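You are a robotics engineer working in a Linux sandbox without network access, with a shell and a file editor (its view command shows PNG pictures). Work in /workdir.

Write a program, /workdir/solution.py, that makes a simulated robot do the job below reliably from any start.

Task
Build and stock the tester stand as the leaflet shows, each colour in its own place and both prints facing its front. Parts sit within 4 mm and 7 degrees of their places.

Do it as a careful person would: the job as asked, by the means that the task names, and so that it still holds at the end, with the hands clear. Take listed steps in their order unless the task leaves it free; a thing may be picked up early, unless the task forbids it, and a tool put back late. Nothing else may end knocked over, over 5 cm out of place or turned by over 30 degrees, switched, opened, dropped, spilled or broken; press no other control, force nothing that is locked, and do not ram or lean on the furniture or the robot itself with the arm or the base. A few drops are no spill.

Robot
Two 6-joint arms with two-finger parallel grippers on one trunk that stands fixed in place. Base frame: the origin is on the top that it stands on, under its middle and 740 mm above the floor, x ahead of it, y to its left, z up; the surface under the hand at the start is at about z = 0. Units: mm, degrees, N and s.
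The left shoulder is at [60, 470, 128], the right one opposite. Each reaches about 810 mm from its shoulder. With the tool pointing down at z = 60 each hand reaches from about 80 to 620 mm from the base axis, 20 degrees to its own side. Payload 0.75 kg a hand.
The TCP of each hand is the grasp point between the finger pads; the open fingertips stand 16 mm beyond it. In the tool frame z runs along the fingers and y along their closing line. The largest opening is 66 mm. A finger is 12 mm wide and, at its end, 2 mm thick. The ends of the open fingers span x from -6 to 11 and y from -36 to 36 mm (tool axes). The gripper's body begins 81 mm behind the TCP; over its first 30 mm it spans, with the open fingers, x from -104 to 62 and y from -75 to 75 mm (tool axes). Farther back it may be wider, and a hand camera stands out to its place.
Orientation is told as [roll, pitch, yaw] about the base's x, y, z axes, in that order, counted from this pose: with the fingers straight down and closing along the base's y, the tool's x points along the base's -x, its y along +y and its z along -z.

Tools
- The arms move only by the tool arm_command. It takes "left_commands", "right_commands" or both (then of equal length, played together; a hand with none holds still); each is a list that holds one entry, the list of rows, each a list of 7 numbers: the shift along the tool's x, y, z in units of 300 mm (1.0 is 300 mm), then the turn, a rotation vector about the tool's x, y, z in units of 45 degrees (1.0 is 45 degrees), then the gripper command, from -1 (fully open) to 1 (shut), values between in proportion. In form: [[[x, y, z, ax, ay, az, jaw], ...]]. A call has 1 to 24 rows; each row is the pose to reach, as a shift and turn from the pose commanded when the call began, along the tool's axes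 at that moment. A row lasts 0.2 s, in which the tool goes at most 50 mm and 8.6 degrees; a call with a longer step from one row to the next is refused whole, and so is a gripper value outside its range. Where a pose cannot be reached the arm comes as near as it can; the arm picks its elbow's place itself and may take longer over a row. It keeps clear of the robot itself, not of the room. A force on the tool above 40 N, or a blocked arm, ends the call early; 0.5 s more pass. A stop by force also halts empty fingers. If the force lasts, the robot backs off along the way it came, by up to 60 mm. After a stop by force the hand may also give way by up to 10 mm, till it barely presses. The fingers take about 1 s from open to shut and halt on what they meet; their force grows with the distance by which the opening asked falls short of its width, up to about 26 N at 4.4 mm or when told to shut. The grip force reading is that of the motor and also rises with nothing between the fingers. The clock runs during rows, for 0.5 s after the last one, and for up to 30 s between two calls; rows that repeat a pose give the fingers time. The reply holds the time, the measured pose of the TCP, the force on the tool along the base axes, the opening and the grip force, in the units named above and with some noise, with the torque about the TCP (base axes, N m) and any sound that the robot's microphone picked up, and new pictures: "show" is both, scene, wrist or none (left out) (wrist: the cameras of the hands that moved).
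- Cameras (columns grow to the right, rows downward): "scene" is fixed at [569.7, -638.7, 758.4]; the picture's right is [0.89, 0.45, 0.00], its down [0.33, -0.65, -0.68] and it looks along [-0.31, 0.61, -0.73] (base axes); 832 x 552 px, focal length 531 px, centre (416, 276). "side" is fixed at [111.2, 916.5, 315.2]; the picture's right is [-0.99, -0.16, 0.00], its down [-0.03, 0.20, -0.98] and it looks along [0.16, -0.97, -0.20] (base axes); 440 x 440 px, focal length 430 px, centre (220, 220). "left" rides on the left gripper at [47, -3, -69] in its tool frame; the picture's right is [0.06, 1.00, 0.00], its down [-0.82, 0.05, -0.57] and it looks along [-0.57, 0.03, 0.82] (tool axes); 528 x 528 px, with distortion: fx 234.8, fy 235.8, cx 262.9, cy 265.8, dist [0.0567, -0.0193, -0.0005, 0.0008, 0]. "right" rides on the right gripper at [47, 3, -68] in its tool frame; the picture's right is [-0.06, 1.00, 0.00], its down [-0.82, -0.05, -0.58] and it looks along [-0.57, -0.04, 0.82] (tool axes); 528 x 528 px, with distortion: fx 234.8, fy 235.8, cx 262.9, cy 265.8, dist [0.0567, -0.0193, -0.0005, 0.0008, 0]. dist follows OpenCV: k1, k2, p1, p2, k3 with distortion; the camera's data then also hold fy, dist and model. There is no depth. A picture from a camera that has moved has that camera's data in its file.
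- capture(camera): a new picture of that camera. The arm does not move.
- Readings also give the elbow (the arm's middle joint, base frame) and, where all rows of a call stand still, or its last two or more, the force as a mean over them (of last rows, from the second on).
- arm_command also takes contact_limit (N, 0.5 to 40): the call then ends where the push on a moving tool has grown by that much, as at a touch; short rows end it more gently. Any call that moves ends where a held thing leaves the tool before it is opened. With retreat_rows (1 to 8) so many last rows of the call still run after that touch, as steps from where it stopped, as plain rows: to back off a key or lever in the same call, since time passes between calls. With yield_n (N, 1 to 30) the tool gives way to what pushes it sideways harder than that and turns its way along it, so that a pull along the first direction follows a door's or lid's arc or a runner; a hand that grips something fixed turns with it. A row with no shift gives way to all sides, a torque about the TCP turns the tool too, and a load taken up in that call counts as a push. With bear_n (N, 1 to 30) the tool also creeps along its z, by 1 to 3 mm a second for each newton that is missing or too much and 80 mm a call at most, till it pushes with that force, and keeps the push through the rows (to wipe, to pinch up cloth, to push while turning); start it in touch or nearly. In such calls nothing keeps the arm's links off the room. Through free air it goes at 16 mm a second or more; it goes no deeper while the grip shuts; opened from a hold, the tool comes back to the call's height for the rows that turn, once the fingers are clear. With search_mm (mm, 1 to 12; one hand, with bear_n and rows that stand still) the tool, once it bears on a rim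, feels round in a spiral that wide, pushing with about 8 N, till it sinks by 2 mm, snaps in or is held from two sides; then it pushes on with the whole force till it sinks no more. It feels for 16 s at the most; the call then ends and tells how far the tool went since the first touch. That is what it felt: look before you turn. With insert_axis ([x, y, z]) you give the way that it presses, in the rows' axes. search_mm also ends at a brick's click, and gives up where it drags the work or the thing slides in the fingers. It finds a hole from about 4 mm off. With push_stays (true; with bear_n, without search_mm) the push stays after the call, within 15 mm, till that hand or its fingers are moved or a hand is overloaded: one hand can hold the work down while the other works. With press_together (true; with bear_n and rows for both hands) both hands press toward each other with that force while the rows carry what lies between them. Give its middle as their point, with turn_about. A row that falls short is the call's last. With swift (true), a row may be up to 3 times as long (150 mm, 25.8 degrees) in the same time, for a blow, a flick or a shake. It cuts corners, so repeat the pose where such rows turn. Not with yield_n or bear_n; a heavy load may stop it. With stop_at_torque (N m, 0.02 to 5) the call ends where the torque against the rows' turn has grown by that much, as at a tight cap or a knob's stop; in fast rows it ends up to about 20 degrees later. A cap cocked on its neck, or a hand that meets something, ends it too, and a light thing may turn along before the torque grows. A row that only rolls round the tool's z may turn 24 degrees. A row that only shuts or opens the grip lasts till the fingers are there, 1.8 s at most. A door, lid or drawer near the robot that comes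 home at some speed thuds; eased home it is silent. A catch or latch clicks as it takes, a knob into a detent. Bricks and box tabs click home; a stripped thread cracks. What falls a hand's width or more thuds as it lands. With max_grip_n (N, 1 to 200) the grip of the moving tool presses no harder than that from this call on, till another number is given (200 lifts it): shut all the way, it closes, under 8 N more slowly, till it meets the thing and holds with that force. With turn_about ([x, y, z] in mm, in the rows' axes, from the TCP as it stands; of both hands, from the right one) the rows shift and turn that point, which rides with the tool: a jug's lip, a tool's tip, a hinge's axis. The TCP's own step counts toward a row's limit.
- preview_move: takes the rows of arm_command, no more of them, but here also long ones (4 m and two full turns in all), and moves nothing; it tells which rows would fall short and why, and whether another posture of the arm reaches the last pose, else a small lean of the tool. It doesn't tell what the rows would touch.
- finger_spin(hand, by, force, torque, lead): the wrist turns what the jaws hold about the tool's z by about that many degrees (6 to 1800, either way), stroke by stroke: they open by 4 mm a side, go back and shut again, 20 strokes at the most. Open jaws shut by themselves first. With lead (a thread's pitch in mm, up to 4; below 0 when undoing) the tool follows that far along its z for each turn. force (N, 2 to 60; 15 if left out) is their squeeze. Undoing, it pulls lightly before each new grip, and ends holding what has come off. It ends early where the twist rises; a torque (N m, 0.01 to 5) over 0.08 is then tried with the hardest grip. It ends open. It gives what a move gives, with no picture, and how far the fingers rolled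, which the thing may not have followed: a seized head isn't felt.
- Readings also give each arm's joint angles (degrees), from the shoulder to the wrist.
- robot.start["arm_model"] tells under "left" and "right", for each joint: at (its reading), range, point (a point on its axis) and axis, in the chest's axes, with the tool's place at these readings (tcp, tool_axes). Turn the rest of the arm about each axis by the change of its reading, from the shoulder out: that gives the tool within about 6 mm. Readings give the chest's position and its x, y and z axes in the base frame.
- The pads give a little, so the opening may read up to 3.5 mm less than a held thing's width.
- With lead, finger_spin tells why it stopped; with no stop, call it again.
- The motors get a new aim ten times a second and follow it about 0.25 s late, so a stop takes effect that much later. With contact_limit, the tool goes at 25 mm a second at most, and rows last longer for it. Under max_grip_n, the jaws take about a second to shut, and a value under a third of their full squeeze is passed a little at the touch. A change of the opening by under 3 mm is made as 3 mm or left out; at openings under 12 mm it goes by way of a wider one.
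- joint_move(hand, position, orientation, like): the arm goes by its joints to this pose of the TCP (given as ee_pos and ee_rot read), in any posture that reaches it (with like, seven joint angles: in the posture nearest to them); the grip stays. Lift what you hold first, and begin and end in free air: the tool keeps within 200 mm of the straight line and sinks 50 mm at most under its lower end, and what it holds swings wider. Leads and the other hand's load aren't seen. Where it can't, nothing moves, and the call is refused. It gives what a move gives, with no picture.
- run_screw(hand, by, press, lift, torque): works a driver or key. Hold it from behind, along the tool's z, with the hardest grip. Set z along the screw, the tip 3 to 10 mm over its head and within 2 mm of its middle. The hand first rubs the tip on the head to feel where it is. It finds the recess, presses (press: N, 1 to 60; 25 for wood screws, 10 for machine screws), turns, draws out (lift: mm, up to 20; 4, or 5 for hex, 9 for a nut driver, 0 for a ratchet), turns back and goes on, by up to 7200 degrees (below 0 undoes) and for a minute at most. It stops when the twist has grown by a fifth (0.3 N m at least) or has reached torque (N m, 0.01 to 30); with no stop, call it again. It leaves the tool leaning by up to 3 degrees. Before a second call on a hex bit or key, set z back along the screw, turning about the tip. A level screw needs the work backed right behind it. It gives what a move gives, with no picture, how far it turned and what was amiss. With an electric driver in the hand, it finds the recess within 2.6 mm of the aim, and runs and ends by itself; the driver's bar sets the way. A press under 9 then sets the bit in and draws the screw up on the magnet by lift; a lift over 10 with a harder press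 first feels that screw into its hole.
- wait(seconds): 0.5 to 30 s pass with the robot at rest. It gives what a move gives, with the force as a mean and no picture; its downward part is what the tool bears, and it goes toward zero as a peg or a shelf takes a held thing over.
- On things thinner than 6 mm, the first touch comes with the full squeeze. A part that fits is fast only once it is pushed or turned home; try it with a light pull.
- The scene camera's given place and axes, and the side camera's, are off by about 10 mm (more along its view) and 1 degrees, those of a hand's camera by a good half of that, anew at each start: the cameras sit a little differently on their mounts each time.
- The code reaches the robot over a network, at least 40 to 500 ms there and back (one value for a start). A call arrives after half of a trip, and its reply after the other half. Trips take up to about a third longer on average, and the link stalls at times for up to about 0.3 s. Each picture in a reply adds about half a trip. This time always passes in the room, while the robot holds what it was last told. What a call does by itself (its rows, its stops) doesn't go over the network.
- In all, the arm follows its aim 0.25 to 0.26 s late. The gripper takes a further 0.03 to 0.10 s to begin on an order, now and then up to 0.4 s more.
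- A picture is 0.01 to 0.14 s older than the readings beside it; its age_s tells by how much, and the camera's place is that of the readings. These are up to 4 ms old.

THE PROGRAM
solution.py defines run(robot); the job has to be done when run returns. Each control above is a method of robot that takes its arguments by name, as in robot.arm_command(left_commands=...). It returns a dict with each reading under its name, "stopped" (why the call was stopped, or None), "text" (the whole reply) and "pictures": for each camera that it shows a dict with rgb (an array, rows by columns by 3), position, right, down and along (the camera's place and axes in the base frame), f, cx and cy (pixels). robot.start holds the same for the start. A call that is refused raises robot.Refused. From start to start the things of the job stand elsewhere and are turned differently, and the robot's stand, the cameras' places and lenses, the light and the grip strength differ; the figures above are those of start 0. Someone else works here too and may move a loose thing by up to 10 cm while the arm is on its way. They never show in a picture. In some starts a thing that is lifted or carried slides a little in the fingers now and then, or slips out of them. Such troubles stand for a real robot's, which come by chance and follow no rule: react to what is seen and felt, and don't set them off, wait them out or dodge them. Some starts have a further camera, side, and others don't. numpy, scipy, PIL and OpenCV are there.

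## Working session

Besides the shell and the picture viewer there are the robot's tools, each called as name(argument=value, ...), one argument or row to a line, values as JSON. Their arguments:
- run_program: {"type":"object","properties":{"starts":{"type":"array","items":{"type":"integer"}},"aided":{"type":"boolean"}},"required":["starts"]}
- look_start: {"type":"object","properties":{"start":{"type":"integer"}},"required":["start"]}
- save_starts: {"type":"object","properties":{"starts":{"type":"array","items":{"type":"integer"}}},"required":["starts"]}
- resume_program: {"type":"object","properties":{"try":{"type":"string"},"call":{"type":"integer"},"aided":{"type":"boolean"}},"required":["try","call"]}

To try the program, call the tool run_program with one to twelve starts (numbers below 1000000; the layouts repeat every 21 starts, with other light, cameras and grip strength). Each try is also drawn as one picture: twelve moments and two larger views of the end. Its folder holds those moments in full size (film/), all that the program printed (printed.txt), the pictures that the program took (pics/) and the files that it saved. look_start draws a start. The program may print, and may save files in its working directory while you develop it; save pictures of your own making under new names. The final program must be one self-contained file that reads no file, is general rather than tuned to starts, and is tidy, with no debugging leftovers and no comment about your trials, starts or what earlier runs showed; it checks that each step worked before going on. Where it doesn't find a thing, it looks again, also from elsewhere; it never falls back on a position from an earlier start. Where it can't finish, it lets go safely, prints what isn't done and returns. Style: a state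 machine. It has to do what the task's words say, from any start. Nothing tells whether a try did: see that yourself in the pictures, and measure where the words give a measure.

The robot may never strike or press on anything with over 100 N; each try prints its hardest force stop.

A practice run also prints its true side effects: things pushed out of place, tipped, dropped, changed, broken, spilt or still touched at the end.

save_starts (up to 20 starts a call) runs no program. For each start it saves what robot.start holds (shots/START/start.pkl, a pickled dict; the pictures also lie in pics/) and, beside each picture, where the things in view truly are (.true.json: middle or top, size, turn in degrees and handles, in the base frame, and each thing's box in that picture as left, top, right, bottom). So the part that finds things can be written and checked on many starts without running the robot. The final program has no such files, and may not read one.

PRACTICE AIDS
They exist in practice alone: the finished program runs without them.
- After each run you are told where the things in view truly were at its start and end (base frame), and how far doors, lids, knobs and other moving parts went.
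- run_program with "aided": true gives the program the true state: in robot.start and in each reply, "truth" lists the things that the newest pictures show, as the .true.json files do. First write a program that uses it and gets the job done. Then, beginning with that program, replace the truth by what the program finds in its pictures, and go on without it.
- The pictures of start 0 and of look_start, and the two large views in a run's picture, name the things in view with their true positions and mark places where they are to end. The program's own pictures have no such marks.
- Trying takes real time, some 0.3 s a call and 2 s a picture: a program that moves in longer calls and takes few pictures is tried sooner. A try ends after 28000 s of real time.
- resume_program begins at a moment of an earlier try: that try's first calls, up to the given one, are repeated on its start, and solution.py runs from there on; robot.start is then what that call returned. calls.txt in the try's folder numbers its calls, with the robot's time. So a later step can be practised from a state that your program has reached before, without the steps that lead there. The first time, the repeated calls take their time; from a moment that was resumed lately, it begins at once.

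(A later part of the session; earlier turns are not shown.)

```bash
cd /workdir; wc -l dev/src/*.py; cat dev/build.sh; cat dev/spy.py | head -120
```

```text
   172 dev/src/10_geometry.py
    78 dev/src/20_chain.py
   210 dev/src/30_arm.py
   281 dev/src/40_view.py
   127 dev/src/45_room.py
   360 dev/src/50_parts.py
   142 dev/src/60_find.py
   211 dev/src/65_survey.py
   181 dev/src/67_fallen.py
   193 dev/src/70_cell.py
   283 dev/src/80_transfer.py
   462 dev/src/90_job.py
  2700 total
#!/bin/bash
# build.sh [extra files]: dev build with recorder;  build.sh final: the real thing
cd /workdir
if [ "$1" = final ]; then cat dev/src/*.py > solution.py; else cat dev/src/*.py "$@" dev/rec.py > solution.py; fi
python3 -m py_compile solution.py && wc -l solution.py


# ---- dev only: logging by wrapping
def tw(T): return untwist(T)/np.repeat([1,DEG],3)
def _wrap_state(name):
    f=getattr(Job,name)
    def g(self):
        TAG['tag']=name+(' '+self.part.name if self.part else '');TAG['job']=self;n=len(LOG);t0=time.process_time()
        try: r=f(self)
        finally:
            if time.process_time()-t0>8: print('  cpu',name,round(time.process_time()-t0))
        c=self.cell
        if name=='calibrate': note('cal',cals=[a.calibration for a in c.arms],mounts=[a.rough_mount for a in c.arms],plinth=c.plinth)
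        if name in('survey','search'): note('map',places={p.name:p.place for p in c.parts},plinth=c.plinth);print(name,'call',len(LOG),[(p.name[:3],*p.place[:2,3].round().astype(int).tolist()) for p in (c.parts if name=='survey' else []) if p.place is not None])
        if name=='choose' and self.transfer:
            t=self.transfer;print('==',self.part.name,t.arm.name,'cost',round(t.cost,1),'tilt',round(np.arctan2(-t.grip[2,0],-t.grip[2,2])/DEG),apply(t.grip,PINCH).round(),'seat' if t.socket is not None and norm(t.socket[:3,3]-self.part.seat[:3,3])<5 else 'RELAY','call',len(LOG))
        if name=='grasp': print(' grasp gap',self.transfer.arm.gap,tw(inv(self.transfer.grip@shift(*PINCH))@self.transfer.arm.grip@shift(*PINCH))[[0,2,4]])
        if name=='align' and r is State.INSERT:
            a=self.transfer.arm;print(' hover',len(LOG)-n,'calls',tw(inv(self.mouth)@a.held_place()),'mouth',tw(inv(self.goal)@self.mouth)[:2])
        return r
    setattr(Job,name,g)
for _s in State:
    if _s is not State.END: _wrap_state(_s.name.lower())
_sp=Job.sight_part
def sp(self,*a):
    b=self.part.place;TAG['m']=None
    try: return _sp(self,*a)
    finally:
        m=TAG['m']
        if m is not None:
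            note('pre',name=self.part.name,guess=b,fit=m.place,grip=self.transfer.grip,arm=self.transfer.arm.name,clarity=m.clarity)
            print(' pre',tw(inv(b)@m.place)[[0,1,2,5]],'%.2f'%m.clarity,m.count)
Job.sight_part=sp
_me=match_edges
def match_edges(*a,**k):
    m=_me(*a,**k);TAG['m']=m;return m
_fh=find_in_hand
def find_in_hand(view,arm,touched):
    m=_fh(view,arm,touched);print(' hand',tw(arm.grip@m.place),'%.2f'%m.clarity,m.count,'gap',arm.gap)
    note('over',name=arm.held.name,grip=arm.grip,fit=m.place,arm=arm.name,clarity=m.clarity);return m
_fo=follow_stand
def follow_stand(*a):
    m=_fo(*a);TAG['m']=m or TAG['m'];return m
_tp=Cell.track_plinth
def tp(self,view):
    b=self.plinth;r=_tp(self,view);m=TAG['m'];print(' plinth',tw(inv(b)@m.place),'%.2f %.2f'%(m.firmness,m.clarity),m.count,'LOST'*(r is None))
    note('plinth',view=view.at,guess=b,fit=m.place,arm=view.arm.name,clarity=m.clarity,count=m.count);return r
Cell.track_plinth=tp
_fs=find_seated
def find_seated(view,part,place,occ):
    m=_fs(view,part,place,occ);print(' seated',tw(inv(place)@m.place),'%.2f'%m.clarity,m.count)
    note('seated',view=view.at,name=part.name,guess=place,fit=m.place,arm=view.arm.name,clarity=m.clarity,count=m.count);return m
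_sink=sink
def sink(arm,goal,mouth):
    out=[];pl=arm.play
    def play(*a,**k):
        try: pl(*a,**k)
        finally: e=tw(inv(goal)@arm.held_place());out.append('%.1f(%.1f,%.1f)'%(e[2],e[0],e[1]))
    arm.play=play
    try: return _sink(arm,goal,mouth)
    finally: del arm.play;print(' sink',*out);note('sink',name=arm.held.name,arm=arm.name,goal=goal,mouth=mouth,grip=arm.grip,n=len(out))
_mg=measured_grip
def measured_grip(view,arm):
    g=_mg(view,arm);print(' measured',tw(arm.grip@inv(g)),'gap',arm.gap)
    note('measured',name=arm.held.name,grip=arm.grip,fit=inv(g),arm=arm.name);return g
_fl=find_lost
def find_lost(views,part,*a):
    p=_fl(views,part,*a)
    print(' lost',len(views),None if p is None else (part.solids(p)[0].place[:3,3].round(1),p[2,:3]),[(t['centre'],t['tilt']) for o in LOG[-1:] for t in o.get('truth',[]) if t['name'] in part.name])
    return p
def DBG(part,f,cl,m,ov): print('    ?',part.solids(f)[0].place[:3,3].round(),f[2,:3],'cl %.2f merit %.2f'%(cl,m),ov)
_vi=View.__init__
def vi(self,*a): _vi(self,*a);self.at=len(LOG)-1
View.__init__=vi
```

```bash
cd /workdir; head -45 runs/048_start220/out.txt | cut -c1-220; echo; sed -n 1,60p runs/048_start220/calls.txt | cut -c1-160
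```

```text
  cpu calibrate 39
  cpu survey 51
survey call 71 [('fir', 262, 261), ('sec', 261, 341), ('lip', 451, -191), ('bei', 318, -157), ('pin', 148, -162), ('ora', 437, -32), ('red', 230, -158), ('pur', 156, -217), ('bro', 313, -98), ('gre', 351, -233), ('yel', 
== first side panel left cost 0.7 tilt 10 [ 0.  0. 40.] seat call 71
 pre [0.69 1.38 0.69 0.16] 0.64 98
 pre [-0.01 -0.28  0.73  0.1 ] 0.65 97
 pre [ 0.13 -0.67  0.64 -0.07] 0.61 88
 grasp gap 4.8 [-0.91  0.04  0.1 ]
 hand [ -1.22  -1.64 -10.43  -0.49   1.09   0.22] 0.71 85 gap 4.8
 plinth [-0.03 -0.07  0.28 -0.05 -0.12 -0.01] 0.84 0.86 140 
 hand [ 0.25 -1.04  0.18 -0.06 -0.4   0.6 ] 0.59 84 gap 4.8
 plinth [-0.   -0.36  0.34 -0.13 -0.11  0.05] 0.84 0.85 131 
 hover 11 calls [-1.64 -1.06 25.43 -0.41  0.92  0.2 ] mouth [0. 0.]
 sink 12.0(-0.4,0.3) 11.6(-1.2,-0.1) 11.3(-2.2,-1.1) 10.3(-3.3,-1.2) 10.1(-4.0,-1.0) 9.4(-4.9,-0.4)
insert: the first side panel has stopped 9 mm above its seat
 hand [ 0.03 -6.55  0.93 -6.6  -0.08  0.27] 0.66 86 gap 4.8
 plinth [ 3.36  1.48 -0.08 -0.07 -0.18  0.52] 0.84 0.87 207 
 hand [ 0.   -4.47  0.95 -3.83  0.13 -0.44] 0.76 84 gap 4.8
 plinth [-1.22  0.23  0.21 -0.08 -0.06  0.3 ] 0.83 0.85 169 
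 hover 16 calls [ 3.31  1.48 23.37 -0.58  0.86 -0.3 ] mouth [0. 0.]
 sink 13.4(5.4,2.7) 12.7(1.5,0.8) 11.5(1.3,-0.1) -2.4(2.1,1.1) -2.6(1.6,0.9)
verify: the left arm was stopped: stopped in row 14 (left hand): the arm was blocked; the commanded pose is now the measured one
== first side panel right cost 0.1 tilt 10 [ 0.  0. 40.] seat call 127
approach: the left arm was stopped: stopped in row 22 (left hand): the arm was blocked; the commanded pose is now the measured one
== first side panel right cost 0.1 tilt 0 [ 0.  0. 40.] seat call 130
 pre [ 1.34  2.67 -0.11 -0.77] 0.66 86
 pre [-0.12  0.05 -0.71  0.56] 0.76 81
 pre [ 0.06 -0.71 -0.95  0.17] 0.71 74
 grasp gap 4.8 [1.81 1.28 0.3 ]
 hand [ 0.89  0.63 -8.12  1.76 -1.06  0.1 ] 0.72 84 gap 4.8
 plinth [-0.42 -1.05 -0.33  0.01 -0.06 -0.56] 0.67 0.71 182 
 hand [ 0.39 -0.31 -0.59  1.07 -0.56  0.12] 0.64 83 gap 4.8
 plinth [ 0.07  0.08 -0.17  0.08 -0.1   0.01] 0.71 0.74 171 
 hover 9 calls [-1.58  0.4  22.24  0.48  0.91 -0.14] mouth [0. 0.]
 sink 12.1(-0.0,-1.5) 6.0(-0.4,-0.4) -1.1(-0.5,-0.6) -4.7(-0.3,-0.2) -8.1(-0.0,-0.8) -8.2(-0.6,-0.4)
 plinth [-0.18 -0.52  0.19  0.05  0.02 -0.09] 0.82 0.84 290 
 seated [-0.27  0.67 -0.07 -0.6   0.59  0.99] 0.67 107
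== second side panel left cost 0.1 tilt 0 [ 0.  0. 40.] seat call 162
 pre [ 0.38  0.7   0.17 -0.01] 0.67 94
 pre [-0.    0.07  0.52  0.13] 0.70 99
 pre [0.24 0.15 0.76 0.03] 0.72 91
 grasp gap 4.8 [-0.53  1.04  0.08]
 hand [-1.3   0.59  0.46  0.58  1.26  0.44] 0.80 83 gap 4.8
 plinth [ 0.41  1.41  0.47 -0.01 -0.1   0.26] 0.70 0.74 165 
 hand [-0.37 -0.36  0.41 -0.29  0.32  0.26] 0.72 81 gap 4.8

1 1.2 s joint_move
2 2.1 s joint_move
3 7.7 s arm_command
4 9.7 s arm_command
5 11.0 s arm_command
6 17.2 s arm_command
7 18.4 s arm_command
8 21.4 s arm_command
9 22.7 s arm_command
10 28.1 s arm_command
11 29.3 s arm_command
12 34.2 s arm_command
13 35.5 s arm_command
14 40.3 s arm_command
15 41.6 s arm_command
16 45.2 s arm_command
17 46.5 s arm_command
18 52.1 s arm_command
19 53.3 s arm_command
20 57.4 s arm_command
21 58.6 s arm_command
22 65.3 s arm_command
23 67.4 s arm_command
24 71.7 s arm_command
25 73.0 s arm_command
26 81.6 s arm_command
27 86.0 s arm_command
28 87.3 s arm_command
29 94.2 s arm_command
30 95.5 s arm_command
31 107.9 s arm_command
32 109.2 s arm_command
33 116.2 s arm_command
34 117.5 s arm_command
35 122.6 s arm_command
36 123.8 s arm_command
37 128.1 s arm_command
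38 129.4 s arm_command
39 135.0 s arm_command
40 136.3 s arm_command
41 139.8 s arm_command
42 141.0 s arm_command
43 144.1 s arm_command
44 148.4 s arm_command
45 149.7 s arm_command
46 153.8 s arm_command
47 155.1 s arm_command
48 157.5 s arm_command
49 158.8 s arm_command
50 161.1 s arm_command
51 162.4 s arm_command
52 164.8 s arm_command
53 166.1 s arm_command
54 168.5 s arm_command
55 169.8 s arm_command
56 172.3 s arm_command
57 173.5 s arm_command
58 176.0 s arm_command
59 177.2 s arm_command
60 179.6 s arm_command
```

```bash
cd /workdir; cat dev/src/90_job.py
```

```text
# ---------------------------------------------------------------- the job

class State(enum.Enum):
    CALIBRATE = enum.auto()
    READ_LEAFLET = enum.auto()
    SURVEY = enum.auto()
    CHOOSE = enum.auto()
    SEARCH = enum.auto()
    APPROACH = enum.auto()
    GRASP = enum.auto()
    CARRY = enum.auto()
    FIND_STAND = enum.auto()
    ALIGN = enum.auto()
    INSERT = enum.auto()
    RELEASE = enum.auto()
    VERIFY = enum.auto()
    RECOVER = enum.auto()
    PUT_ASIDE = enum.auto()
    INSPECT = enum.auto()
    FINISH = enum.auto()
    END = enum.auto()


SURVEY_SPOTS = dict(right=[(400, -130), (440, -270), (420, -420), (280, -400), (260, -250),
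                           (240, -90), (80, -110), (60, -270)],
                    left=[(70, 130), (210, 230), (340, 230), (400, 90)])
SEARCH_OFFSETS = ((0, 0), (-170, 0), (0, -170), (0, 170), (170, 0))
ALL_ROUND = np.array([0, 180, 90, 270, 45, 225, 135, 315])
# Where a part is aimed, from the middle of its opening, in each further attempt to put it in.
AIM_OFFSETS = ((0, 0), (0, 0), (3.5, 0), (-3.5, 0), (0, 3), (0, -3))
MOST_SETBACKS = 10


def area_around(point, radius):
    return tuple((max(low, middle - radius), min(high, middle + radius)) for (low, high), middle in zip(TABLE, point))


class Job:
    """The state machine: each state has a method of its name, which returns the next state."""

    def __init__(self, robot):
        self.robot, self.cell = robot, Cell(robot)
        self.views = []
        self.part = self.transfer = None
        self.is_grip_sure = True
        self.setbacks = self.rounds = self.insertions = 0
        self.goal = self.mouth = None

    def run(self):
        state = State.CALIBRATE
        while state is not State.END:
            try:
                state = getattr(self, state.name.lower())()
            except (Setback, self.robot.Refused) as setback:
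                print("%s: %s" % (state.name.lower().replace("_", " "), setback))
                state = self.after_setback(state)

    def after_setback(self, state):
        counter = self.part or self
        counter.setbacks += 1
        following = State.RECOVER if self.part else state
        return State.FINISH if following is state and counter.setbacks > MOST_SETBACKS else following

    # ------------------------------------------------------------ getting to know the scene

    def calibrate(self):
        for arm in self.cell.arms:
            arm.take_control()
        self.cell.find_mounts()
        self.views = self.cell.calibrate()
        return State.READ_LEAFLET

    def read_leaflet(self):
        """Finds the leaflet and reads from it which colour goes where."""
        cell = self.cell
        for x, y in ((500, -120), (500, -240), (500, 0), (470, 120), (470, -60), (530, -180)):
            arm = cell.arms[y < 60]
            cell.park(cell.other(arm))
            view = cell.view_of(arm, (x, y, 50), (280, 320), attitudes((-20, 0, 20), (-25, -10)))
            match = view and find_leaflet(view)
            if match and match.clarity > 0.6:
                lipsticks = read_colours(view, match.place, LIPSTICK_X, ROW_Y, LIPSTICK_TINTS)
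                pots = read_colours(view, match.place, POT_X, POT_Y, POT_TINTS)
                if lipsticks and pots:
                    cell.fixtures["leaflet"] = [solid.at(levelled(match.place)) for solid in LEAFLET_SOLIDS]
                    cell.parts = kit(lipsticks, pots)
                    self.views.append(view)
                    return State.SURVEY
        raise Setback("the leaflet is not to be read")

    def survey(self):
        """Looks over the table, from other sides in each further round, till all parts are found."""
        cell = self.cell
        yaw = (0, 50, -50, 100, -100)[self.rounds % 5]
        self.rounds += 1
        for arm in reversed(cell.arms):
            cell.park(cell.other(arm))
            for spot in SURVEY_SPOTS[arm.name]:
                for steps in ((0,), (-12, 0, 12), (-25, 0, 25)):
                    view = cell.view_of(arm, (*spot, 0), (330,), attitudes(yaw + 1.5 * np.array(steps), steps, steps))
                    if view:
                        self.views.append(view)
                        break
        self.locate_parts()
        missing = [part.name for part in cell.parts if part.place is None]
        if missing:
            self.views = self.views[-30:]
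            raise Setback("not found yet: " + ", ".join(missing))
        del cell.fixtures["unseen parts"]
        self.views = []
        self.order_panels()
        return State.CHOOSE

    def locate_parts(self):
        """Looks in the views so far for the parts whose places are not known yet."""
        cell, views = self.cell, self.views
        parts = [part for part in cell.parts if part.place is None]
        if any(part.name in RACK_PLACES for part in parts):
            self.locate_rack([part for part in parts if part.name in RACK_PLACES])
        for part in parts:
            if part.kind is DECK:
                part.place = find_deck(views, cell.occluders(), TABLE)
                if part.place is not None:
                    cell.fixtures["rest"] = [solid.at(part.place) for solid in REST_SOLIDS]
        # The beige lipstick looks much like the table, so it is looked for when the others no longer mislead.
        for part in sorted(parts, key=lambda part: (part.kind is LIPSTICK, part.colour == "beige")):
            if part.kind in (POT, LIPSTICK):
                part.place = (find_pot if part.kind is POT else find_lipstick)(views, part, cell.occluders(), TABLE)

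    def locate_rack(self, parts):
        cell = self.cell
        rack = find_rack(self.views, cell.occluders())
        if rack is not None:
            cell.fixtures["rack"] = [RACK_BLOCK.at(rack)]
            for part in parts:
                part.place = rack @ RACK_PLACES[part.name]
            for part in parts:
                if isinstance(part.kind, Card):
                    part.place = with_print_in_front(self.views, part, cell.occluders((part,)))
                part.home = part.place

    def order_panels(self):
        """The seat that is harder to reach is filled first, so that the other can serve as a halfway stop."""
        cell = self.cell
        first, second = cell.parts[:2]
        costs = [best_transfer(cell, first, first.place, cell.plinth @ part.seat).cost for part in (first, second)]
        if costs[1] > costs[0]:
            first.seat, second.seat = second.seat, first.seat

    # ------------------------------------------------------------ taking a part

    def choose(self):
        """Takes on the leaflet's next step and plans how to do it."""
        self.transfer = None
        self.part = next((part for part in self.cell.parts if not part.is_seated), None)
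        if self.part is None:
            return State.INSPECT
        if self.part.place is None:
            return State.SEARCH
        transfer = plan_transfer(self.cell, self.part)
        if transfer.arm is None:
            self.lose_track()
            raise Setback("no grip takes the %s to its seat" % self.part.name)
        self.part.tried_tools.append(self.part.place @ transfer.grip)
        self.transfer, self.insertions = transfer, 0
        return State.APPROACH

    def lose_track(self, point=None):
        part = self.part
        part.last_seen = (part.solids()[0].place[:3, 3] if point is None else point) * [1, 1, 0]
        part.place = part.socket = None

    def search(self):
        """Looks for a part that is not where it was: first near there and in its seat, then farther off."""
        cell, part = self.cell, self.part
        yaws = ALL_ROUND + 37 * part.setbacks
        seat = part.solids(cell.plinth @ part.seat)[0].place[:3, 3]
        looks = [(self.look_around, part.last_seen + (*offset, 0)) for offset in SEARCH_OFFSETS]
        looks.insert(0 if norm(seat[:2] - part.last_seen[:2]) < 20 else 1, (self.look_at_seat, seat))
        for look, spot in looks:
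            look(spot, yaws)
            if part.place is not None:
                del cell.fixtures["unseen parts"]
                return State.CHOOSE
        raise Setback("the %s is not to be found" % part.name)

    def look_at_seat(self, spot, yaws):
        distances = np.array([220, 280]) + self.part.kind.size / 2
        self.read_seat(self.cell.views_around(spot, 4, distances, yaws, (-40, -25)), self.part.seat, 2)

    def look_around(self, spot, yaws):
        """Notes the lost part's place if it is near this spot. One that has fallen is looked at again from above."""
        cell, part, size = self.cell, self.part, self.part.kind.size
        for _ in range(2):
            views = cell.views_around(spot, 4, np.array([240, 300]) + size / 2, yaws, (-10, 5))
            place = find_lost(views, part, cell.occluders((part,)), area_around(spot, 130 + size))
            if place is None or place[2, 2] > 0.999 or norm(part.solids(place)[0].place[:2, 3] - spot[:2]) < 50:
                break
            spot = part.solids(place)[0].place[:3, 3]
        part.place = place

    def approach(self):
        """Brings the open fingers round the part, aiming anew by a picture at each stage."""
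        cell, part = self.cell, self.part
        arm, hold, grip = self.transfer.arm, self.transfer.hold, self.transfer.grip
        cell.park(cell.other(arm))
        arm.opening = hold.taking
        cell.travel(arm, arm.joints(ready_pose(part.place, grip)))
        self.sight_part(3.0, (10, 7, 5, 3, 2, 2))
        for backing in (36 if part.kind is PANEL else 26, 5 if hold.is_shallow else 0):
            goal = part.place @ grip @ shift(z=-backing)
            arm.glide(goal)
            arm.settle(goal, PINCH, (1.2, 1.2, 2), 1.0, 5)
            moved_by = self.sight_part(1.0, (5, 3, 2, 2))
        if moved_by > 1.5:
            arm.settle(part.place @ grip @ shift(z=-backing), PINCH, (1.2, 1.2, 2), 1.0, 5)
        if hold.is_shallow:
            arm.touch_down(part.place @ grip)
        return State.GRASP

    def sight_part(self, slack, reaches):
        """Checks in a new picture that the part is still there, and corrects its place. Returns by how much."""
        part, arm = self.part, self.transfer.arm
        view = arm.look()
        covariance = leeway(view.camera, part.place, slack, slack, (0.5, 0.2))
        if is_in_stand(self.cell, part.place):
            covariance += spread(0, (slack / 2, slack / 4, 0))
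        # A part that lies, or is seen from low down, may mirror its surroundings and then shows other contrasts.
        for model in (part.edges, lambda eye: without_contrast(part.edges(eye))):
            match = match_edges(view, view.camera, model, part.place, covariance, reaches,
                                self.cell.obstacles(arm, (part,)))
            if match.clarity > CLEAR - 0.04:
                break
        else:
            self.lose_track()
            raise Setback("the %s is not where it was" % part.name)
        before, pinched = part.place, apply(self.transfer.grip, PINCH)
        part.place = levelled(match.place @ inv(before)) @ before
        part.place[:2, 3] += (apply(match.place, pinched) - apply(part.place, pinched))[:2]
        return norm(part.place[:2, 3] - before[:2, 3])

    def grasp(self):
        part, arm, grip = self.part, self.transfer.arm, self.transfer.grip
        arm.set_opening(0, 7)
        if abs(arm.gap + 1.2 - self.transfer.hold.width) > 2.2:
            self.lose_track()
            raise Setback("the fingers have not closed on the %s" % part.name)
        # The pads centre the part between them, but do not shift it along their faces.
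        miss = untwist(inv(part.place @ grip @ shift(*PINCH)) @ arm.tool() @ shift(*PINCH)) * [1, 0, 1, 0, 1, 0]
        arm.held, arm.width = part, self.transfer.hold.width
        arm.grip = grip @ shift(*PINCH) @ twist(miss) @ shift(*-PINCH)
        part.socket = None
        stands_true = part.place[2, 2] > 0.999 or isinstance(part.kind, Card)
        self.is_grip_sure = stands_true and not self.transfer.hold.is_shallow
        arm.glide(shift(z=lift_for(self.cell, part, part.place)) @ arm.tool(), is_free=False)
        return State.CARRY

    # ------------------------------------------------------------ putting it in

    def carry(self):
        cell, transfer, arm = self.cell, self.transfer, self.transfer.arm
        self.goal = self.mouth = transfer.goal if transfer.socket is None else cell.plinth @ transfer.socket
        cell.travel(arm, arm.joints(hover_pose(self.part.kind, self.goal, arm.grip)))
        return State.INSERT if transfer.socket is None else State.ALIGN

    def find_stand(self):
        """Looks for the plinth afresh, as it seems to have been moved."""
        cell, arm = self.cell, self.transfer.arm
        try:
            cell.keep_off([block(500, 500, 0, 145 if self.part.kind is STRIP else 95).at(cell.plinth)])
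            cell.park(arm)
            views = cell.views_around(cell.plinth[:3, 3], 3, (310, 360), ALL_ROUND + 37 * self.part.setbacks)
        finally:
            del cell.fixtures["unseen parts"]
        members = [part for part in cell.parts if part.socket is not None]
        occluders = cell.occluders(members + [arm.held], with_plinth=False)
        place = find_stand(views, cell.stand_edges, any(part.kind is DECK for part in members), occluders,
                           area_around(cell.plinth[:3, 3], 300))
        if place is None:
            raise Setback("the plinth is not to be found")
        if norm(place[:2, 3] - cell.plinth[:2, 3]) > 4:
            self.insertions = min(self.insertions, 1)
        cell.move_plinth(place)
        cell.park(cell.other(arm))
        part, transfer = self.part, self.transfer
        sockets = [transfer.socket @ turn(z=angle) for angle in part.kind.symmetries]
        costs = [leaving_costs(cell, arm, part, cell.plinth @ socket, arm.grip[None], transfer.hold)[0]
                 for socket in sockets]
        transfer.socket = sockets[np.argmin(costs)]
        return State.PUT_ASIDE if min(costs) > 20 and part.kind in (POT, LIPSTICK) else State.CARRY

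    def align(self):
        """Brings the part just above its opening, aiming anew by a picture at each stage."""
        cell, part, arm = self.cell, self.part, self.transfer.arm
        for is_first in (True, False):
            view = arm.look()
            self.correct_grip(view)
            part.place = arm.held_place()
            if is_first or not part.kind.aside:
                plinth = cell.track_plinth(view)
            if plinth is None:
                part.setbacks += 1
                return State.FIND_STAND if part.setbacks <= MOST_SETBACKS else State.FINISH
            offset = shift(*AIM_OFFSETS[self.insertions % len(AIM_OFFSETS)])
            self.goal = plinth @ self.transfer.socket @ offset
            self.mouth = self.through_deck(view, plinth) @ offset if part.kind is LIPSTICK else self.goal
            foot = inv(arm.grip)[:3, 3]
            if isinstance(part.kind, Card):
                self.mouth, foot = card_pose(arm, self.goal, -4.5), leading_corner(arm)[1]
            entering = arm.joints(shift(z=part.kind.depth - 1) @ self.mouth @ arm.grip)
            hover = arm.tool(arm.raised_by_shoulder(entering, foot, 8))
            if is_first:
                arm.glide(shift(z=max(8, arm.tool()[2, 3] - hover[2, 3])) @ hover)
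                arm.glide(hover)
                arm.settle(hover, foot, (1.5, 1.5, 2), 0.8, 4)
            elif arm.settle(hover, foot, part.kind.tolerance, 0.45, 10, self.goal) > 6:
                raise Setback("the %s does not come to rest over its seat" % part.name)
        return State.INSERT

    def correct_grip(self, view):
        """Takes over what the picture shows of how the part sits between the pads."""
        arm = self.transfer.arm
        if self.is_grip_sure:
            arm.grip = slid_grip(view, arm, self.insertions > 0)
        else:
            arm.grip = measured_grip(view, arm)

    def through_deck(self, view, plinth):
        """The goal as the deck's hole has it; the deck has some play on its tabs."""
        deck = next(part for part in self.cell.parts if part.kind is DECK)
        others = [solid for part in self.cell.parts if part is not deck for solid in part.solids()]
        play = spread((1.0, 0.7, 0.5), (0.5, 0.3, 0.4))
        match = match_edges(view, view.camera, deck.edges, plinth @ deck.socket, play, (6, 4, 3, 2, 2), others)
        place = match.place if match.clarity > CLEAR else plinth @ deck.socket
        nominal = min((deck.seat @ turn(z=angle) for angle in DECK.symmetries),
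                      key=lambda seat: abs(seat - deck.socket).sum())
        return place @ inv(nominal) @ self.transfer.socket

    def insert(self):
        part, arm = self.part, self.transfer.arm
        if self.transfer.socket is None:
            self.correct_grip(arm.look())
            set_down(arm, self.goal @ arm.grip)
            return State.RELEASE
        self.insertions += 1
        left = sink(arm, self.goal, self.mouth)
        if left > part.kind.shortfall:
            raise Setback("the %s has stopped %.0f mm above its seat" % (part.name, left))
        return State.RELEASE

    def release(self):
        part, arm = self.part, self.transfer.arm
        arm.relax()
        part.place = self.goal.copy()
        if self.transfer.socket is None:
            part.place[:2, 3] = arm.held_place()[:2, 3]
        arm.held = None
        arm.set_opening(self.transfer.hold.leaving, 6)
        arm.glide(arm.tool() @ shift(z=-STAND_OFF), is_free=False)
        return State.CHOOSE if self.transfer.socket is None else State.VERIFY

    def verify(self):
        self.check_seat(self.transfer.arm, self.transfer.socket)
        return State.CHOOSE

    def check_seat(self, arm, socket):
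        """Makes sure by pictures that the part sits in its socket."""
        cell, part = self.cell, self.part
        self.transfer = None
        views = itertools.chain(cell.side_views(arm, part, 3), cell.side_views(cell.other(arm), part, 2))
        if not self.read_seat(views, socket):
            self.lose_track()
            raise Setback("the %s is not to be seen in its seat" % part.name)
        if part.socket is None:
            raise Setback("the %s does not sit right" % part.name)

    def read_seat(self, views, socket, needed=1):
        """Notes whether so many of the views show the part in this socket, or else where near it.

        Returns whether they show it at all.
        """
        cell, part = self.cell, self.part
        matches = []
        for match in filter(None, (seat_match(cell, view, part, socket) for view in views)):
            matches.append(match)
            if sum(map(sits_right, matches)) == needed:
                part.socket = socket @ levelled(match.place)
                part.place = cell.plinth @ part.socket
                return True
            if len(matches) > 2:
                break
        if len(matches) < needed:
            return False
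        part.socket, part.place = None, cell.plinth @ socket @ max(matches, key=lambda match: match.clarity).place
        return True

    # ------------------------------------------------------------ setbacks and the end

    def recover(self):
        """Gets the hands clear, and goes on from where things really are, unless that has failed too often."""
        part = self.part
        following = State.CHOOSE if self.transfer is None else self.withdraw()
        if part.place is None:
            height = min(2 * part.kind.size, 170)
            self.cell.keep_off([UNSEEN_PARTS[0], block(300, 300, 0, height, *part.last_seen[:2])])
        return following if part.setbacks <= MOST_SETBACKS else State.FINISH

    def withdraw(self):
        """Takes the hand back from where the setback came. Returns the state to go on with."""
        part, arm = self.part, self.transfer.arm
        if arm.holds():
            arm.relax()
            top = self.goal[2, 3] + part.kind.depth + 20 if self.goal is not None else 0
            arm.glide(shift(z=np.clip(top - arm.held_place()[2, 3], 5, 80)) @ arm.tool(), is_free=False)
            if part.setbacks % 4 == 3 and self.insertions > 1:
                return State.FIND_STAND
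            return State.PUT_ASIDE if part.kind in (POT, LIPSTICK) and part.setbacks % 4 == 0 else State.CARRY
        if arm.held is not None:
            # It has dropped out a moment before the arm could stop, so a little way back toward where it came from.
            before, now = (part.solids(place)[0].place[:3, 3] for place in (part.place, arm.held_place()))
            arm.held = None
            self.lose_track(now + (before - now) * min(1, 60 / (norm(before - now) + 1e-9)))
        arm.set_opening(self.transfer.hold.leaving)
        backed = arm.tool() @ shift(z=-STAND_OFF)
        arm.glide(backed if arm.reaches(backed) else shift(z=30) @ arm.tool(), is_free=False)
        return State.CHOOSE

    def put_aside(self):
        """Leaves the part on the table, to take it up afresh."""
        leave_on_table(self.cell, self.transfer.arm)
        return State.CHOOSE

    def inspect(self):
        """Looks the whole stand over, in case a later step has disturbed an earlier one."""
        cell = self.cell
        yaws = yaw_of(cell.plinth) + np.array([60, 120, 90, 20, 160])
        views = cell.views_around(apply(cell.plinth, (0, 0, 50)), 2, (260, 310), yaws, (-40, -25))
        for part in cell.parts:
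            if not any(sits_right(seat_match(cell, view, part, part.socket)) for view in views):
                self.part = part
                nearest = min(cell.arms, key=lambda arm: norm(arm.chain.shoulder - part.place[:3, 3]))
                self.check_seat(nearest, part.socket)
        return State.FINISH

    def finish(self):
        """Sets down what is still held, takes the hands away and tells what is not done."""
        cell = self.cell
        for arm in cell.arms:
            for step in (leave_on_table, Cell.park):
                try:
                    step(cell, arm)
                except (Setback, self.robot.Refused) as setback:
                    print("finish: %s" % setback)
        undone = [part.name for part in cell.parts if not part.is_seated] if cell.parts else ["the whole stand"]
        print("Not done: %s." % ", ".join(undone) if undone else "The tester stand is built and stocked.")
        return State.END


def run(robot):
    Job(robot).run()
```

```bash
cd /workdir; cat dev/src/30_arm.py dev/src/45_room.py
```

```text
# ---------------------------------------------------------------- one arm

class Arm:
    """Moves one soft arm. Poses are true ones: the calibration stands between them and the readings."""

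    OPEN = 66.0
    # By how much an aim has to lead each joint: against its load, and against its friction, which grows with the load.
    SAG = np.array([0, -1.0, -0.8, 0, 0, 0]) * DEG
    FRICTION = np.array([0.10, 0.16, 0.33, 0.20, 0.17, 0.12]) * DEG
    LOAD_FRICTION = np.array([0, 0.5, 0, 0, 0, 0]) * DEG
    # The calibration: joint offsets, joint sag under load, the camera's mount and the arm's stand.
    CALIBRATION_SPREAD = np.r_[np.array([1.5, 2, 2, 3, 3, 3]) * DEG, np.full(4, DEG),
                               0.4, 0.3, 0.6, np.full(3, 0.4 * DEG), 2.0, 2.0, 2.0, np.full(2, 0.3 * DEG)]

    def __init__(self, robot, name):
        self.robot, self.name = robot, name
        start = robot.start
        self.chain = Chain(start["arm_model"][name], np.round(start["chest position"]))
        self.calibration = np.zeros(len(self.CALIBRATION_SPREAD))
        self.rough_mount = inv(self._read_pose(start)) @ camera_pose(start["pictures"][name])
        self.read(start)
        self.aim = self.q.copy()
        self.bias = np.zeros(6)
        self.opening = self.OPEN
        self.held = self.grip = self.width = None

    def _read_pose(self, reply):
        rotation = Rotation.from_euler("xyz", reply[self.name + "_ee_rot"], degrees=True).as_matrix()
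        return pose(rotation @ TOOL_DOWN, reply[self.name + "_ee_pos"])

    def read(self, reply):
        """Takes over a reply's readings; the joint angles are refined with the finer tool pose."""
        q = self.chain.angles(reply[self.name + "_joint angles"])
        tool, told = self.chain.forward(q), self._read_pose(reply)
        error = np.r_[told[:3, 3] - tool[:3, 3], untwist(told @ inv(tool))[3:]]
        weights = 1 / np.array([0.15] * 3 + [0.04 * DEG] * 3)
        system = np.vstack([self.chain.jacobian(q, tool[:3, 3]) * weights[:, None], np.eye(6) / (0.04 * DEG)])
        self.q = q + np.linalg.lstsq(system, np.r_[error * weights, np.zeros(6)], rcond=None)[0]
        self.reply = reply
        self.gap = reply[self.name + "_finger_gap"]
        self.force = np.array(reply[self.name + "_contact_force"])

    def joint_errors(self, q, calibration=None):
        calibration = self.calibration if calibration is None else calibration
        return calibration[:6] + np.r_[0, calibration[6:10], 0] * self.chain.load(q)

    def mount(self, calibration=None):
        calibration = self.calibration if calibration is None else calibration
        return twist(calibration[10:16]) @ self.rough_mount

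    def stand(self, calibration=None):
        calibration = self.calibration if calibration is None else calibration
        return shift(*self.chain.shoulder) @ twist(np.r_[calibration[16:], 0]) @ shift(*-self.chain.shoulder)

    def tool(self, q=None, calibration=None):
        q = self.q if q is None else q
        return self.stand(calibration) @ self.chain.forward(q + self.joint_errors(q, calibration))

    def joints(self, tool):
        """The readings at which the tool truly has these poses."""
        true = self.chain.inverse(inv(self.stand()) @ tool)
        return true - self.joint_errors(true - self.joint_errors(true))

    def reaches(self, tool):
        true = self.chain.inverse(inv(self.stand()) @ tool)
        return self.chain.workable(true) & self.chain.workable(true - self.joint_errors(true))

    def friction(self, q):
        return self.FRICTION + self.LOAD_FRICTION * abs(self.chain.load(q))

    def aim_for(self, q, heading=0.0):
        """The aims under which the joints come to rest at these readings when they arrive with this heading."""
        return q + self.bias + self.SAG * self.chain.load(q) + heading * self.friction(q)

    def holds(self):
        return self.held is not None and self.gap > 0.8 * self.width - 2

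    def held_place(self):
        return self.tool() @ inv(self.grip)

    def play(self, aims, **options):
        """Sends one row for each set of joint aims."""
        jaw = float(np.clip(1 - 2 * self.opening / self.OPEN, -1, 1))
        for first in range(0, len(aims), 24):
            part = np.array(aims[first:first + 24])
            steps = untwist(inv(self.chain.forward(self.aim)) @ self.chain.forward(part))
            rows = [(step / np.repeat([300, 45 * DEG], 3)).tolist() + [jaw] for step in steps]
            self.read(self.robot.arm_command(**{self.name + "_commands": [rows]}, **options))
            self.aim = part[-1]
            if self.reply["stopped"]:
                self.aim = self.q.copy()
                raise Setback("the %s arm was stopped: %s" % (self.name, self.reply["stopped"]))
        if self.held is not None and not self.holds():
            raise Setback("the %s has left the fingers" % self.held.name)

    def take_control(self):
        """Tells the arm its present pose outright, so that the aims of later rows are known exactly."""
        tool = self.chain.forward(self.q)
        orientation = Rotation.from_matrix(tool[:3, :3] @ TOOL_DOWN).as_euler("xyz", degrees=True)
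        self.aim = self.q.copy()
        self.read(self.robot.joint_move(hand=self.name, position=tool[:3, 3].tolist(),
                                        orientation=orientation.tolist()))

    def _rows_between(self, start, end, speed):
        """Joint aims from start to end, no farther apart than a row allows."""
        poses = self.chain.forward(np.linspace(start, end, 9))
        steps = untwist(inv(poses[:-1]) @ poses[1:])
        count = 8 * max(norm(steps[:, :3]).max() / speed, norm(steps[:, 3:]).max() / (7.5 * DEG))
        return list(np.linspace(start, end, int(count) + 2)[1:])

    def _ease_to(self, aim, rows=4):
        rows = max(rows, len(self._rows_between(self.aim, aim, 10)))
        self.play(list(np.linspace(self.aim, aim, rows + 1)[1:]) + [aim] * 2)

    def _learn_bias(self, heading):
        self.bias += 0.3 * abs(heading) * np.clip(self.aim - self.aim_for(self.q, heading), -0.3 * DEG, 0.3 * DEG)

    def follow(self, path, speed=35.0, rest=3, is_free=True):
        """Runs through joint waypoints, leading each joint by its friction."""
        aims, last, heading = [self.aim], self.q, np.zeros(6)
        for waypoint in path:
            is_moving = abs(waypoint - last) > 0.05 * DEG
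            heading = np.where(is_moving, np.sign(waypoint - last), heading)
            aims += self._rows_between(aims[-1], self.aim_for(waypoint, heading), speed)
            last = waypoint
        before = self.q
        self.play(aims[1:] + aims[-1:] * rest)
        if is_free:
            self._learn_bias(heading * ((self.q - before) * heading > 0.4 * DEG))

    def glide(self, goal, step=7.0, **options):
        """Takes the tool along the straight line to this pose."""
        start = self.tool()
        way = untwist(inv(start) @ goal)
        shares = np.linspace(0, 1, int(max(norm(way[:3]) / step, norm(way[3:]) / (3 * DEG))) + 2)[1:]
        self.follow(self.joints(np.array([start @ twist(share * way) for share in shares])), **options)

    def error(self, goal, point):
        """How far a point of the tool frame, and the tool's turn, are from the goal."""
        tool = self.tool()
        return np.r_[apply(goal, point) - apply(tool, point), untwist(goal @ inv(tool))[3:]]

    def settle(self, goal, point, mm, degrees, rounds, frame=np.eye(4)):
        """Nudges the joints till the point and the tool's turn are near the goal.

        The tolerances in mm are along the frame's axes. Returns the error that is left, in tolerances.
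        """
        scale = np.kron(np.eye(2), frame[:3, :3].T) / np.r_[mm, np.full(3, degrees * DEG)][:, None]
        for done in range(rounds + 1):
            error = scale @ self.error(goal, point)
            worst = max(norm(error[:2]), abs(error[2]), norm(error[3:]))
            if worst < 1 + 0.6 * done / rounds or done == rounds:
                return worst
            system = scale @ self.chain.jacobian(self.q + self.joint_errors(self.q), apply(self.tool(), point))
            friction, lead = self.friction(self.q), self.aim - self.aim_for(self.q)
            step = sparse_step(system, error, friction)
            pushing = np.sign(step) * np.maximum(friction, lead * np.sign(step))
            resting = np.clip(lead, -0.6 * friction, 0.6 * friction)
            before = self.q
            self._ease_to(self.aim_for(self.q) + np.where(step == 0, resting, step + pushing))
            self._learn_bias(np.sign(step) * ((self.q - before) * np.sign(step) > 0.12 * DEG))

    def touch_down(self, goal):
        """Lowers the tool by small steps to this pose and a little beyond, but only till it bears on something."""
        unloaded = self.force[2]
        for height in np.arange(self.tool()[2, 3] - goal[2, 3] - 1, -6, -1.0):
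            self.follow([self.joints(shift(z=height) @ goal)], rest=1, is_free=False)
            if self.force[2] - unloaded > 7:
                break
        self.relax()

    def relax(self):
        """Stops pushing against whatever the hand touches."""
        self._ease_to(self.aim_for(self.q), 2)

    def raised_by_shoulder(self, q, point, height):
        """The joint readings after the shoulder alone has raised a point of the tool frame."""
        return q + np.eye(6)[1] * height / self.chain.jacobian(q, apply(self.chain.forward(q), point))[2, 1]

    def lower_by_shoulder(self, point, depth):
        """Lowers a point of the tool frame on a sure arc, while friction holds all other joints still."""
        resting = np.clip((self.aim - self.aim_for(self.q)) / self.friction(self.q), -0.3, 0.3)
        resting[1] = 1
        self._ease_to(self.aim_for(self.raised_by_shoulder(self.q, point, -depth), resting), 5)

    def set_opening(self, opening, rows=5):
        self.opening = opening
        self.play([self.aim] * rows)

    def look(self):
        """Lets the arm come to rest and takes a picture with its camera."""
        self.play([self.aim] * 3, show="wrist")
        return View(self.reply["pictures"][self.name], self)


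def sparse_step(system, error, effort):
    """The joint step that best removes the error while it moves as few sticky joints as it can."""
    best, least = None, np.inf
    for chosen in itertools.product((False, True), repeat=6):
        chosen = np.array(chosen)
        if chosen.any():
            step = np.zeros(6)
            step[chosen] = np.linalg.lstsq(system[:, chosen], error, rcond=None)[0]
            scatter = (system[:, chosen] * (0.2 * effort[chosen] + 0.02 * DEG)) ** 2
            cost = ((system @ step - error) ** 2).sum() + 0.3 * scatter.sum()
            if cost < least:
                best, least = step, cost
    return best



# ---------------------------------------------------------------- keeping clear

FINGER_SECTIONS = np.array([(-81, -25, 24, 4, 34), (-50, -27, 28, 5, 33), (-42, -23, 26, 5.8, 30),
                            (-25, -16, 16.5, 4, 19.6), (15, -1.5, 9, 0, 2.3)])
HAND_BODY = (block(50, 150, -100, -80), block(40, 22, -92, -66, 44), block(54, 44, -135, -83, -78),
             block(70, 40, -135, -100, -20), block(76, 76, -215, -135))
PINCH, CAMERA = np.array([3.7, 0.0, 12.0]), np.array([47.0, 0.0, -69.0])


def with_room(points, room):
    return np.column_stack([points, np.broadcast_to(room, len(points))])


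@functools.cache
def hand_skin(opening):
    """Points on the hand in the tool frame, each with the room that it needs around it."""
    rings = []
    for z in (15, 11, 7, 2, -4, -11, -18, -26, -34, -43, -53, -66):
        x0, x1, y0, y1 = (np.interp(z, FINGER_SECTIONS[:, 0], column) for column in FINGER_SECTIONS.T[1:])
        ring = np.array([(x, y + opening / 2, z) for x in np.linspace(x0, x1, 4) for y in (y0, y1)])
        rings += [with_room(ring * [1, side, 1], 0.8 + 0.07 * (15 - z)) for side in (-1, 1)]
    return np.vstack(rings + [with_room(solid.surface(22), 8) for solid in HAND_BODY])


def loaded_skin(kind, width, grip):
    return np.vstack([hand_skin(width), with_room(apply(inv(grip), kind.skin), 2.0)])


def link(start, end, radius):
    along = (end - start) / norm(end - start)
    across = np.cross(UP, along) / norm(np.cross(UP, along))
    return Solid(pose(np.column_stack([along, across, np.cross(along, across)]), (start + end) / 2),
                 (norm(end - start) / 2 + radius, radius, radius))


def arm_solids(arm):
    _, (_, shoulder, elbow, wrist, _, _), tool = arm.chain.frames(arm.q + arm.joint_errors(arm.q))
    hand = [block(60, 150, -81, -35), block(30, 100, -35, 16), *HAND_BODY]
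    return [link(shoulder, elbow + UP, 50), link(elbow, wrist, 45)] + [solid.at(tool) for solid in hand]


def clearance(poses, skin, solids, enough=25.0):
    """For each pose, by how much the skin's points clear the table and the solids."""
    points = np.einsum("nij,pj->npi", poses[:, :3, :3], skin[:, :3]) + poses[:, None, :3, 3]
    return points_clearance(points, skin[:, 3], solids, enough)


def points_clearance(points, room, solids, enough=25.0):
    result = np.minimum((points[..., 2] - room).min(1), enough)
    low, high = (points - room[:, None]).min(1) - enough, (points + room[:, None]).max(1) + enough
    for solid in solids:
        centre, extent = solid.place[:3, 3], abs(solid.place[:3, :3]) @ solid.half
        near = ((centre + extent > low) & (centre - extent < high)).all(1) & (result > -enough)
        if near.any():
            result[near] = np.minimum(result[near], (solid.distance(points[near]) - room).min(1))
    return result


def arm_clearance(arm, q, skin, solids):
    """For each set of joint readings, by how much the whole arm clears the table and the solids."""
    _, origins, tools = arm.chain.frames(q + arm.joint_errors(q))
    forearm = np.swapaxes(np.linspace(origins[:, 2], origins[:, 4], 7), 0, 1)
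    return np.minimum(clearance(arm.stand() @ tools, skin, solids), points_clearance(forearm, np.full(7, 50.0), solids))


def plan_path(arm, ends, skin, solids, wanted):
    """Joint waypoints between the ends that keep clear: straight on, or by way of raised and drawn-in postures."""
    levers = np.array([700, 700, 500, 250, 250, 130])
    goal = ends[1]
    room = np.minimum(arm_clearance(arm, ends, skin, solids) - 1.5, wanted)

    def is_clear(start, end):
        samples = np.linspace(start, end, int(abs(end - start) @ levers / 20) + 3)
        needed = np.minimum((room + 0.06 * (abs(samples[:, None] - ends) @ levers)).min(1), wanted)
        return all((arm_clearance(arm, samples[part], skin, solids) >= needed[part]).all()
                   for part in (slice(2, None, 5), slice(None)) if len(samples[part]))

    def detours(end):
        tool = arm.tool(end)
        inward = (arm.chain.shoulder - tool[:3, 3]) * [1, 1, 0]
        inward /= norm(inward)
        steps = np.array(list(itertools.product((0, 30, 70, 130, 200), (0, 30, 90, 170), (0, -50, 50))))[1:]
        tools = np.array([shift(*step @ [UP, inward, np.cross(UP, inward)]) @ tool for step in steps])
        q = arm.joints(tools)
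        usable = arm.reaches(tools) & (abs(q - end).max(1) < 80 * DEG)
        return [(0, end)] + [(abs(step) @ [1, 1, 2], via)
                             for step, via in zip(steps[usable], q[usable]) if is_clear(end, via)]

    if is_clear(*ends):
        return [goal]
    pairs = sorted(itertools.product(*map(detours, ends)), key=lambda pair: pair[0][0] + pair[1][0])
    for (_, first), (_, second) in pairs[1:60] + pairs[60::len(pairs) // 150 + 1]:
        if is_clear(first, second):
            return [first, second, goal]
    return None


def attitudes(yaws, tilts, leans=(0,)):
    """Tool orientations: turned about the vertical, tilted about the closing line, leant across it."""
    return np.array([turn(z=yaw) @ pose(TOOL_DOWN) @ turn(y=tilt) @ turn(x=lean)
                     for yaw in yaws for tilt in tilts for lean in leans])


def viewpoints(arm, target, distances, orientations):
    """Tool poses from which the camera has the target in the middle of what the fingers leave free."""
    sight = np.array([-0.12, 0, 0.99])
    return np.concatenate([shift(*target) @ orientations @ shift(*-(arm.mount()[:3, 3] + distance * sight))
                           for distance in distances])


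def informative(arm, tools, count):
    """The joint readings, among these tool poses, that tell most about the arm's errors."""
    q = arm.joints(tools)
    systems = []
    for angles, tool, load in zip(q, tools, arm.chain.load(q)):
        jacobian = arm.chain.jacobian(angles, apply(tool, (0, 0, 120))) / np.repeat([0.4, 0.2 * DEG], 3)[:, None]
        systems.append(np.hstack([jacobian, (jacobian * load)[:, 1:5], np.eye(6)[:, [0, 1, 5]] * [2.5, 2.5, 300]]))
    gains = np.swapaxes(systems, 1, 2) @ systems
    known = np.diag(1 / np.r_[Arm.CALIBRATION_SPREAD[:10], 50, 50, 1] ** 2)
    chosen = []
    for _ in range(count):
        chosen.append(np.linalg.slogdet(known + gains)[1].argmax())
        known = known + gains[chosen[-1]]
        gains[abs(q - q[chosen[-1]]).max(1) < 22 * DEG] = 0
    return q[chosen]
```

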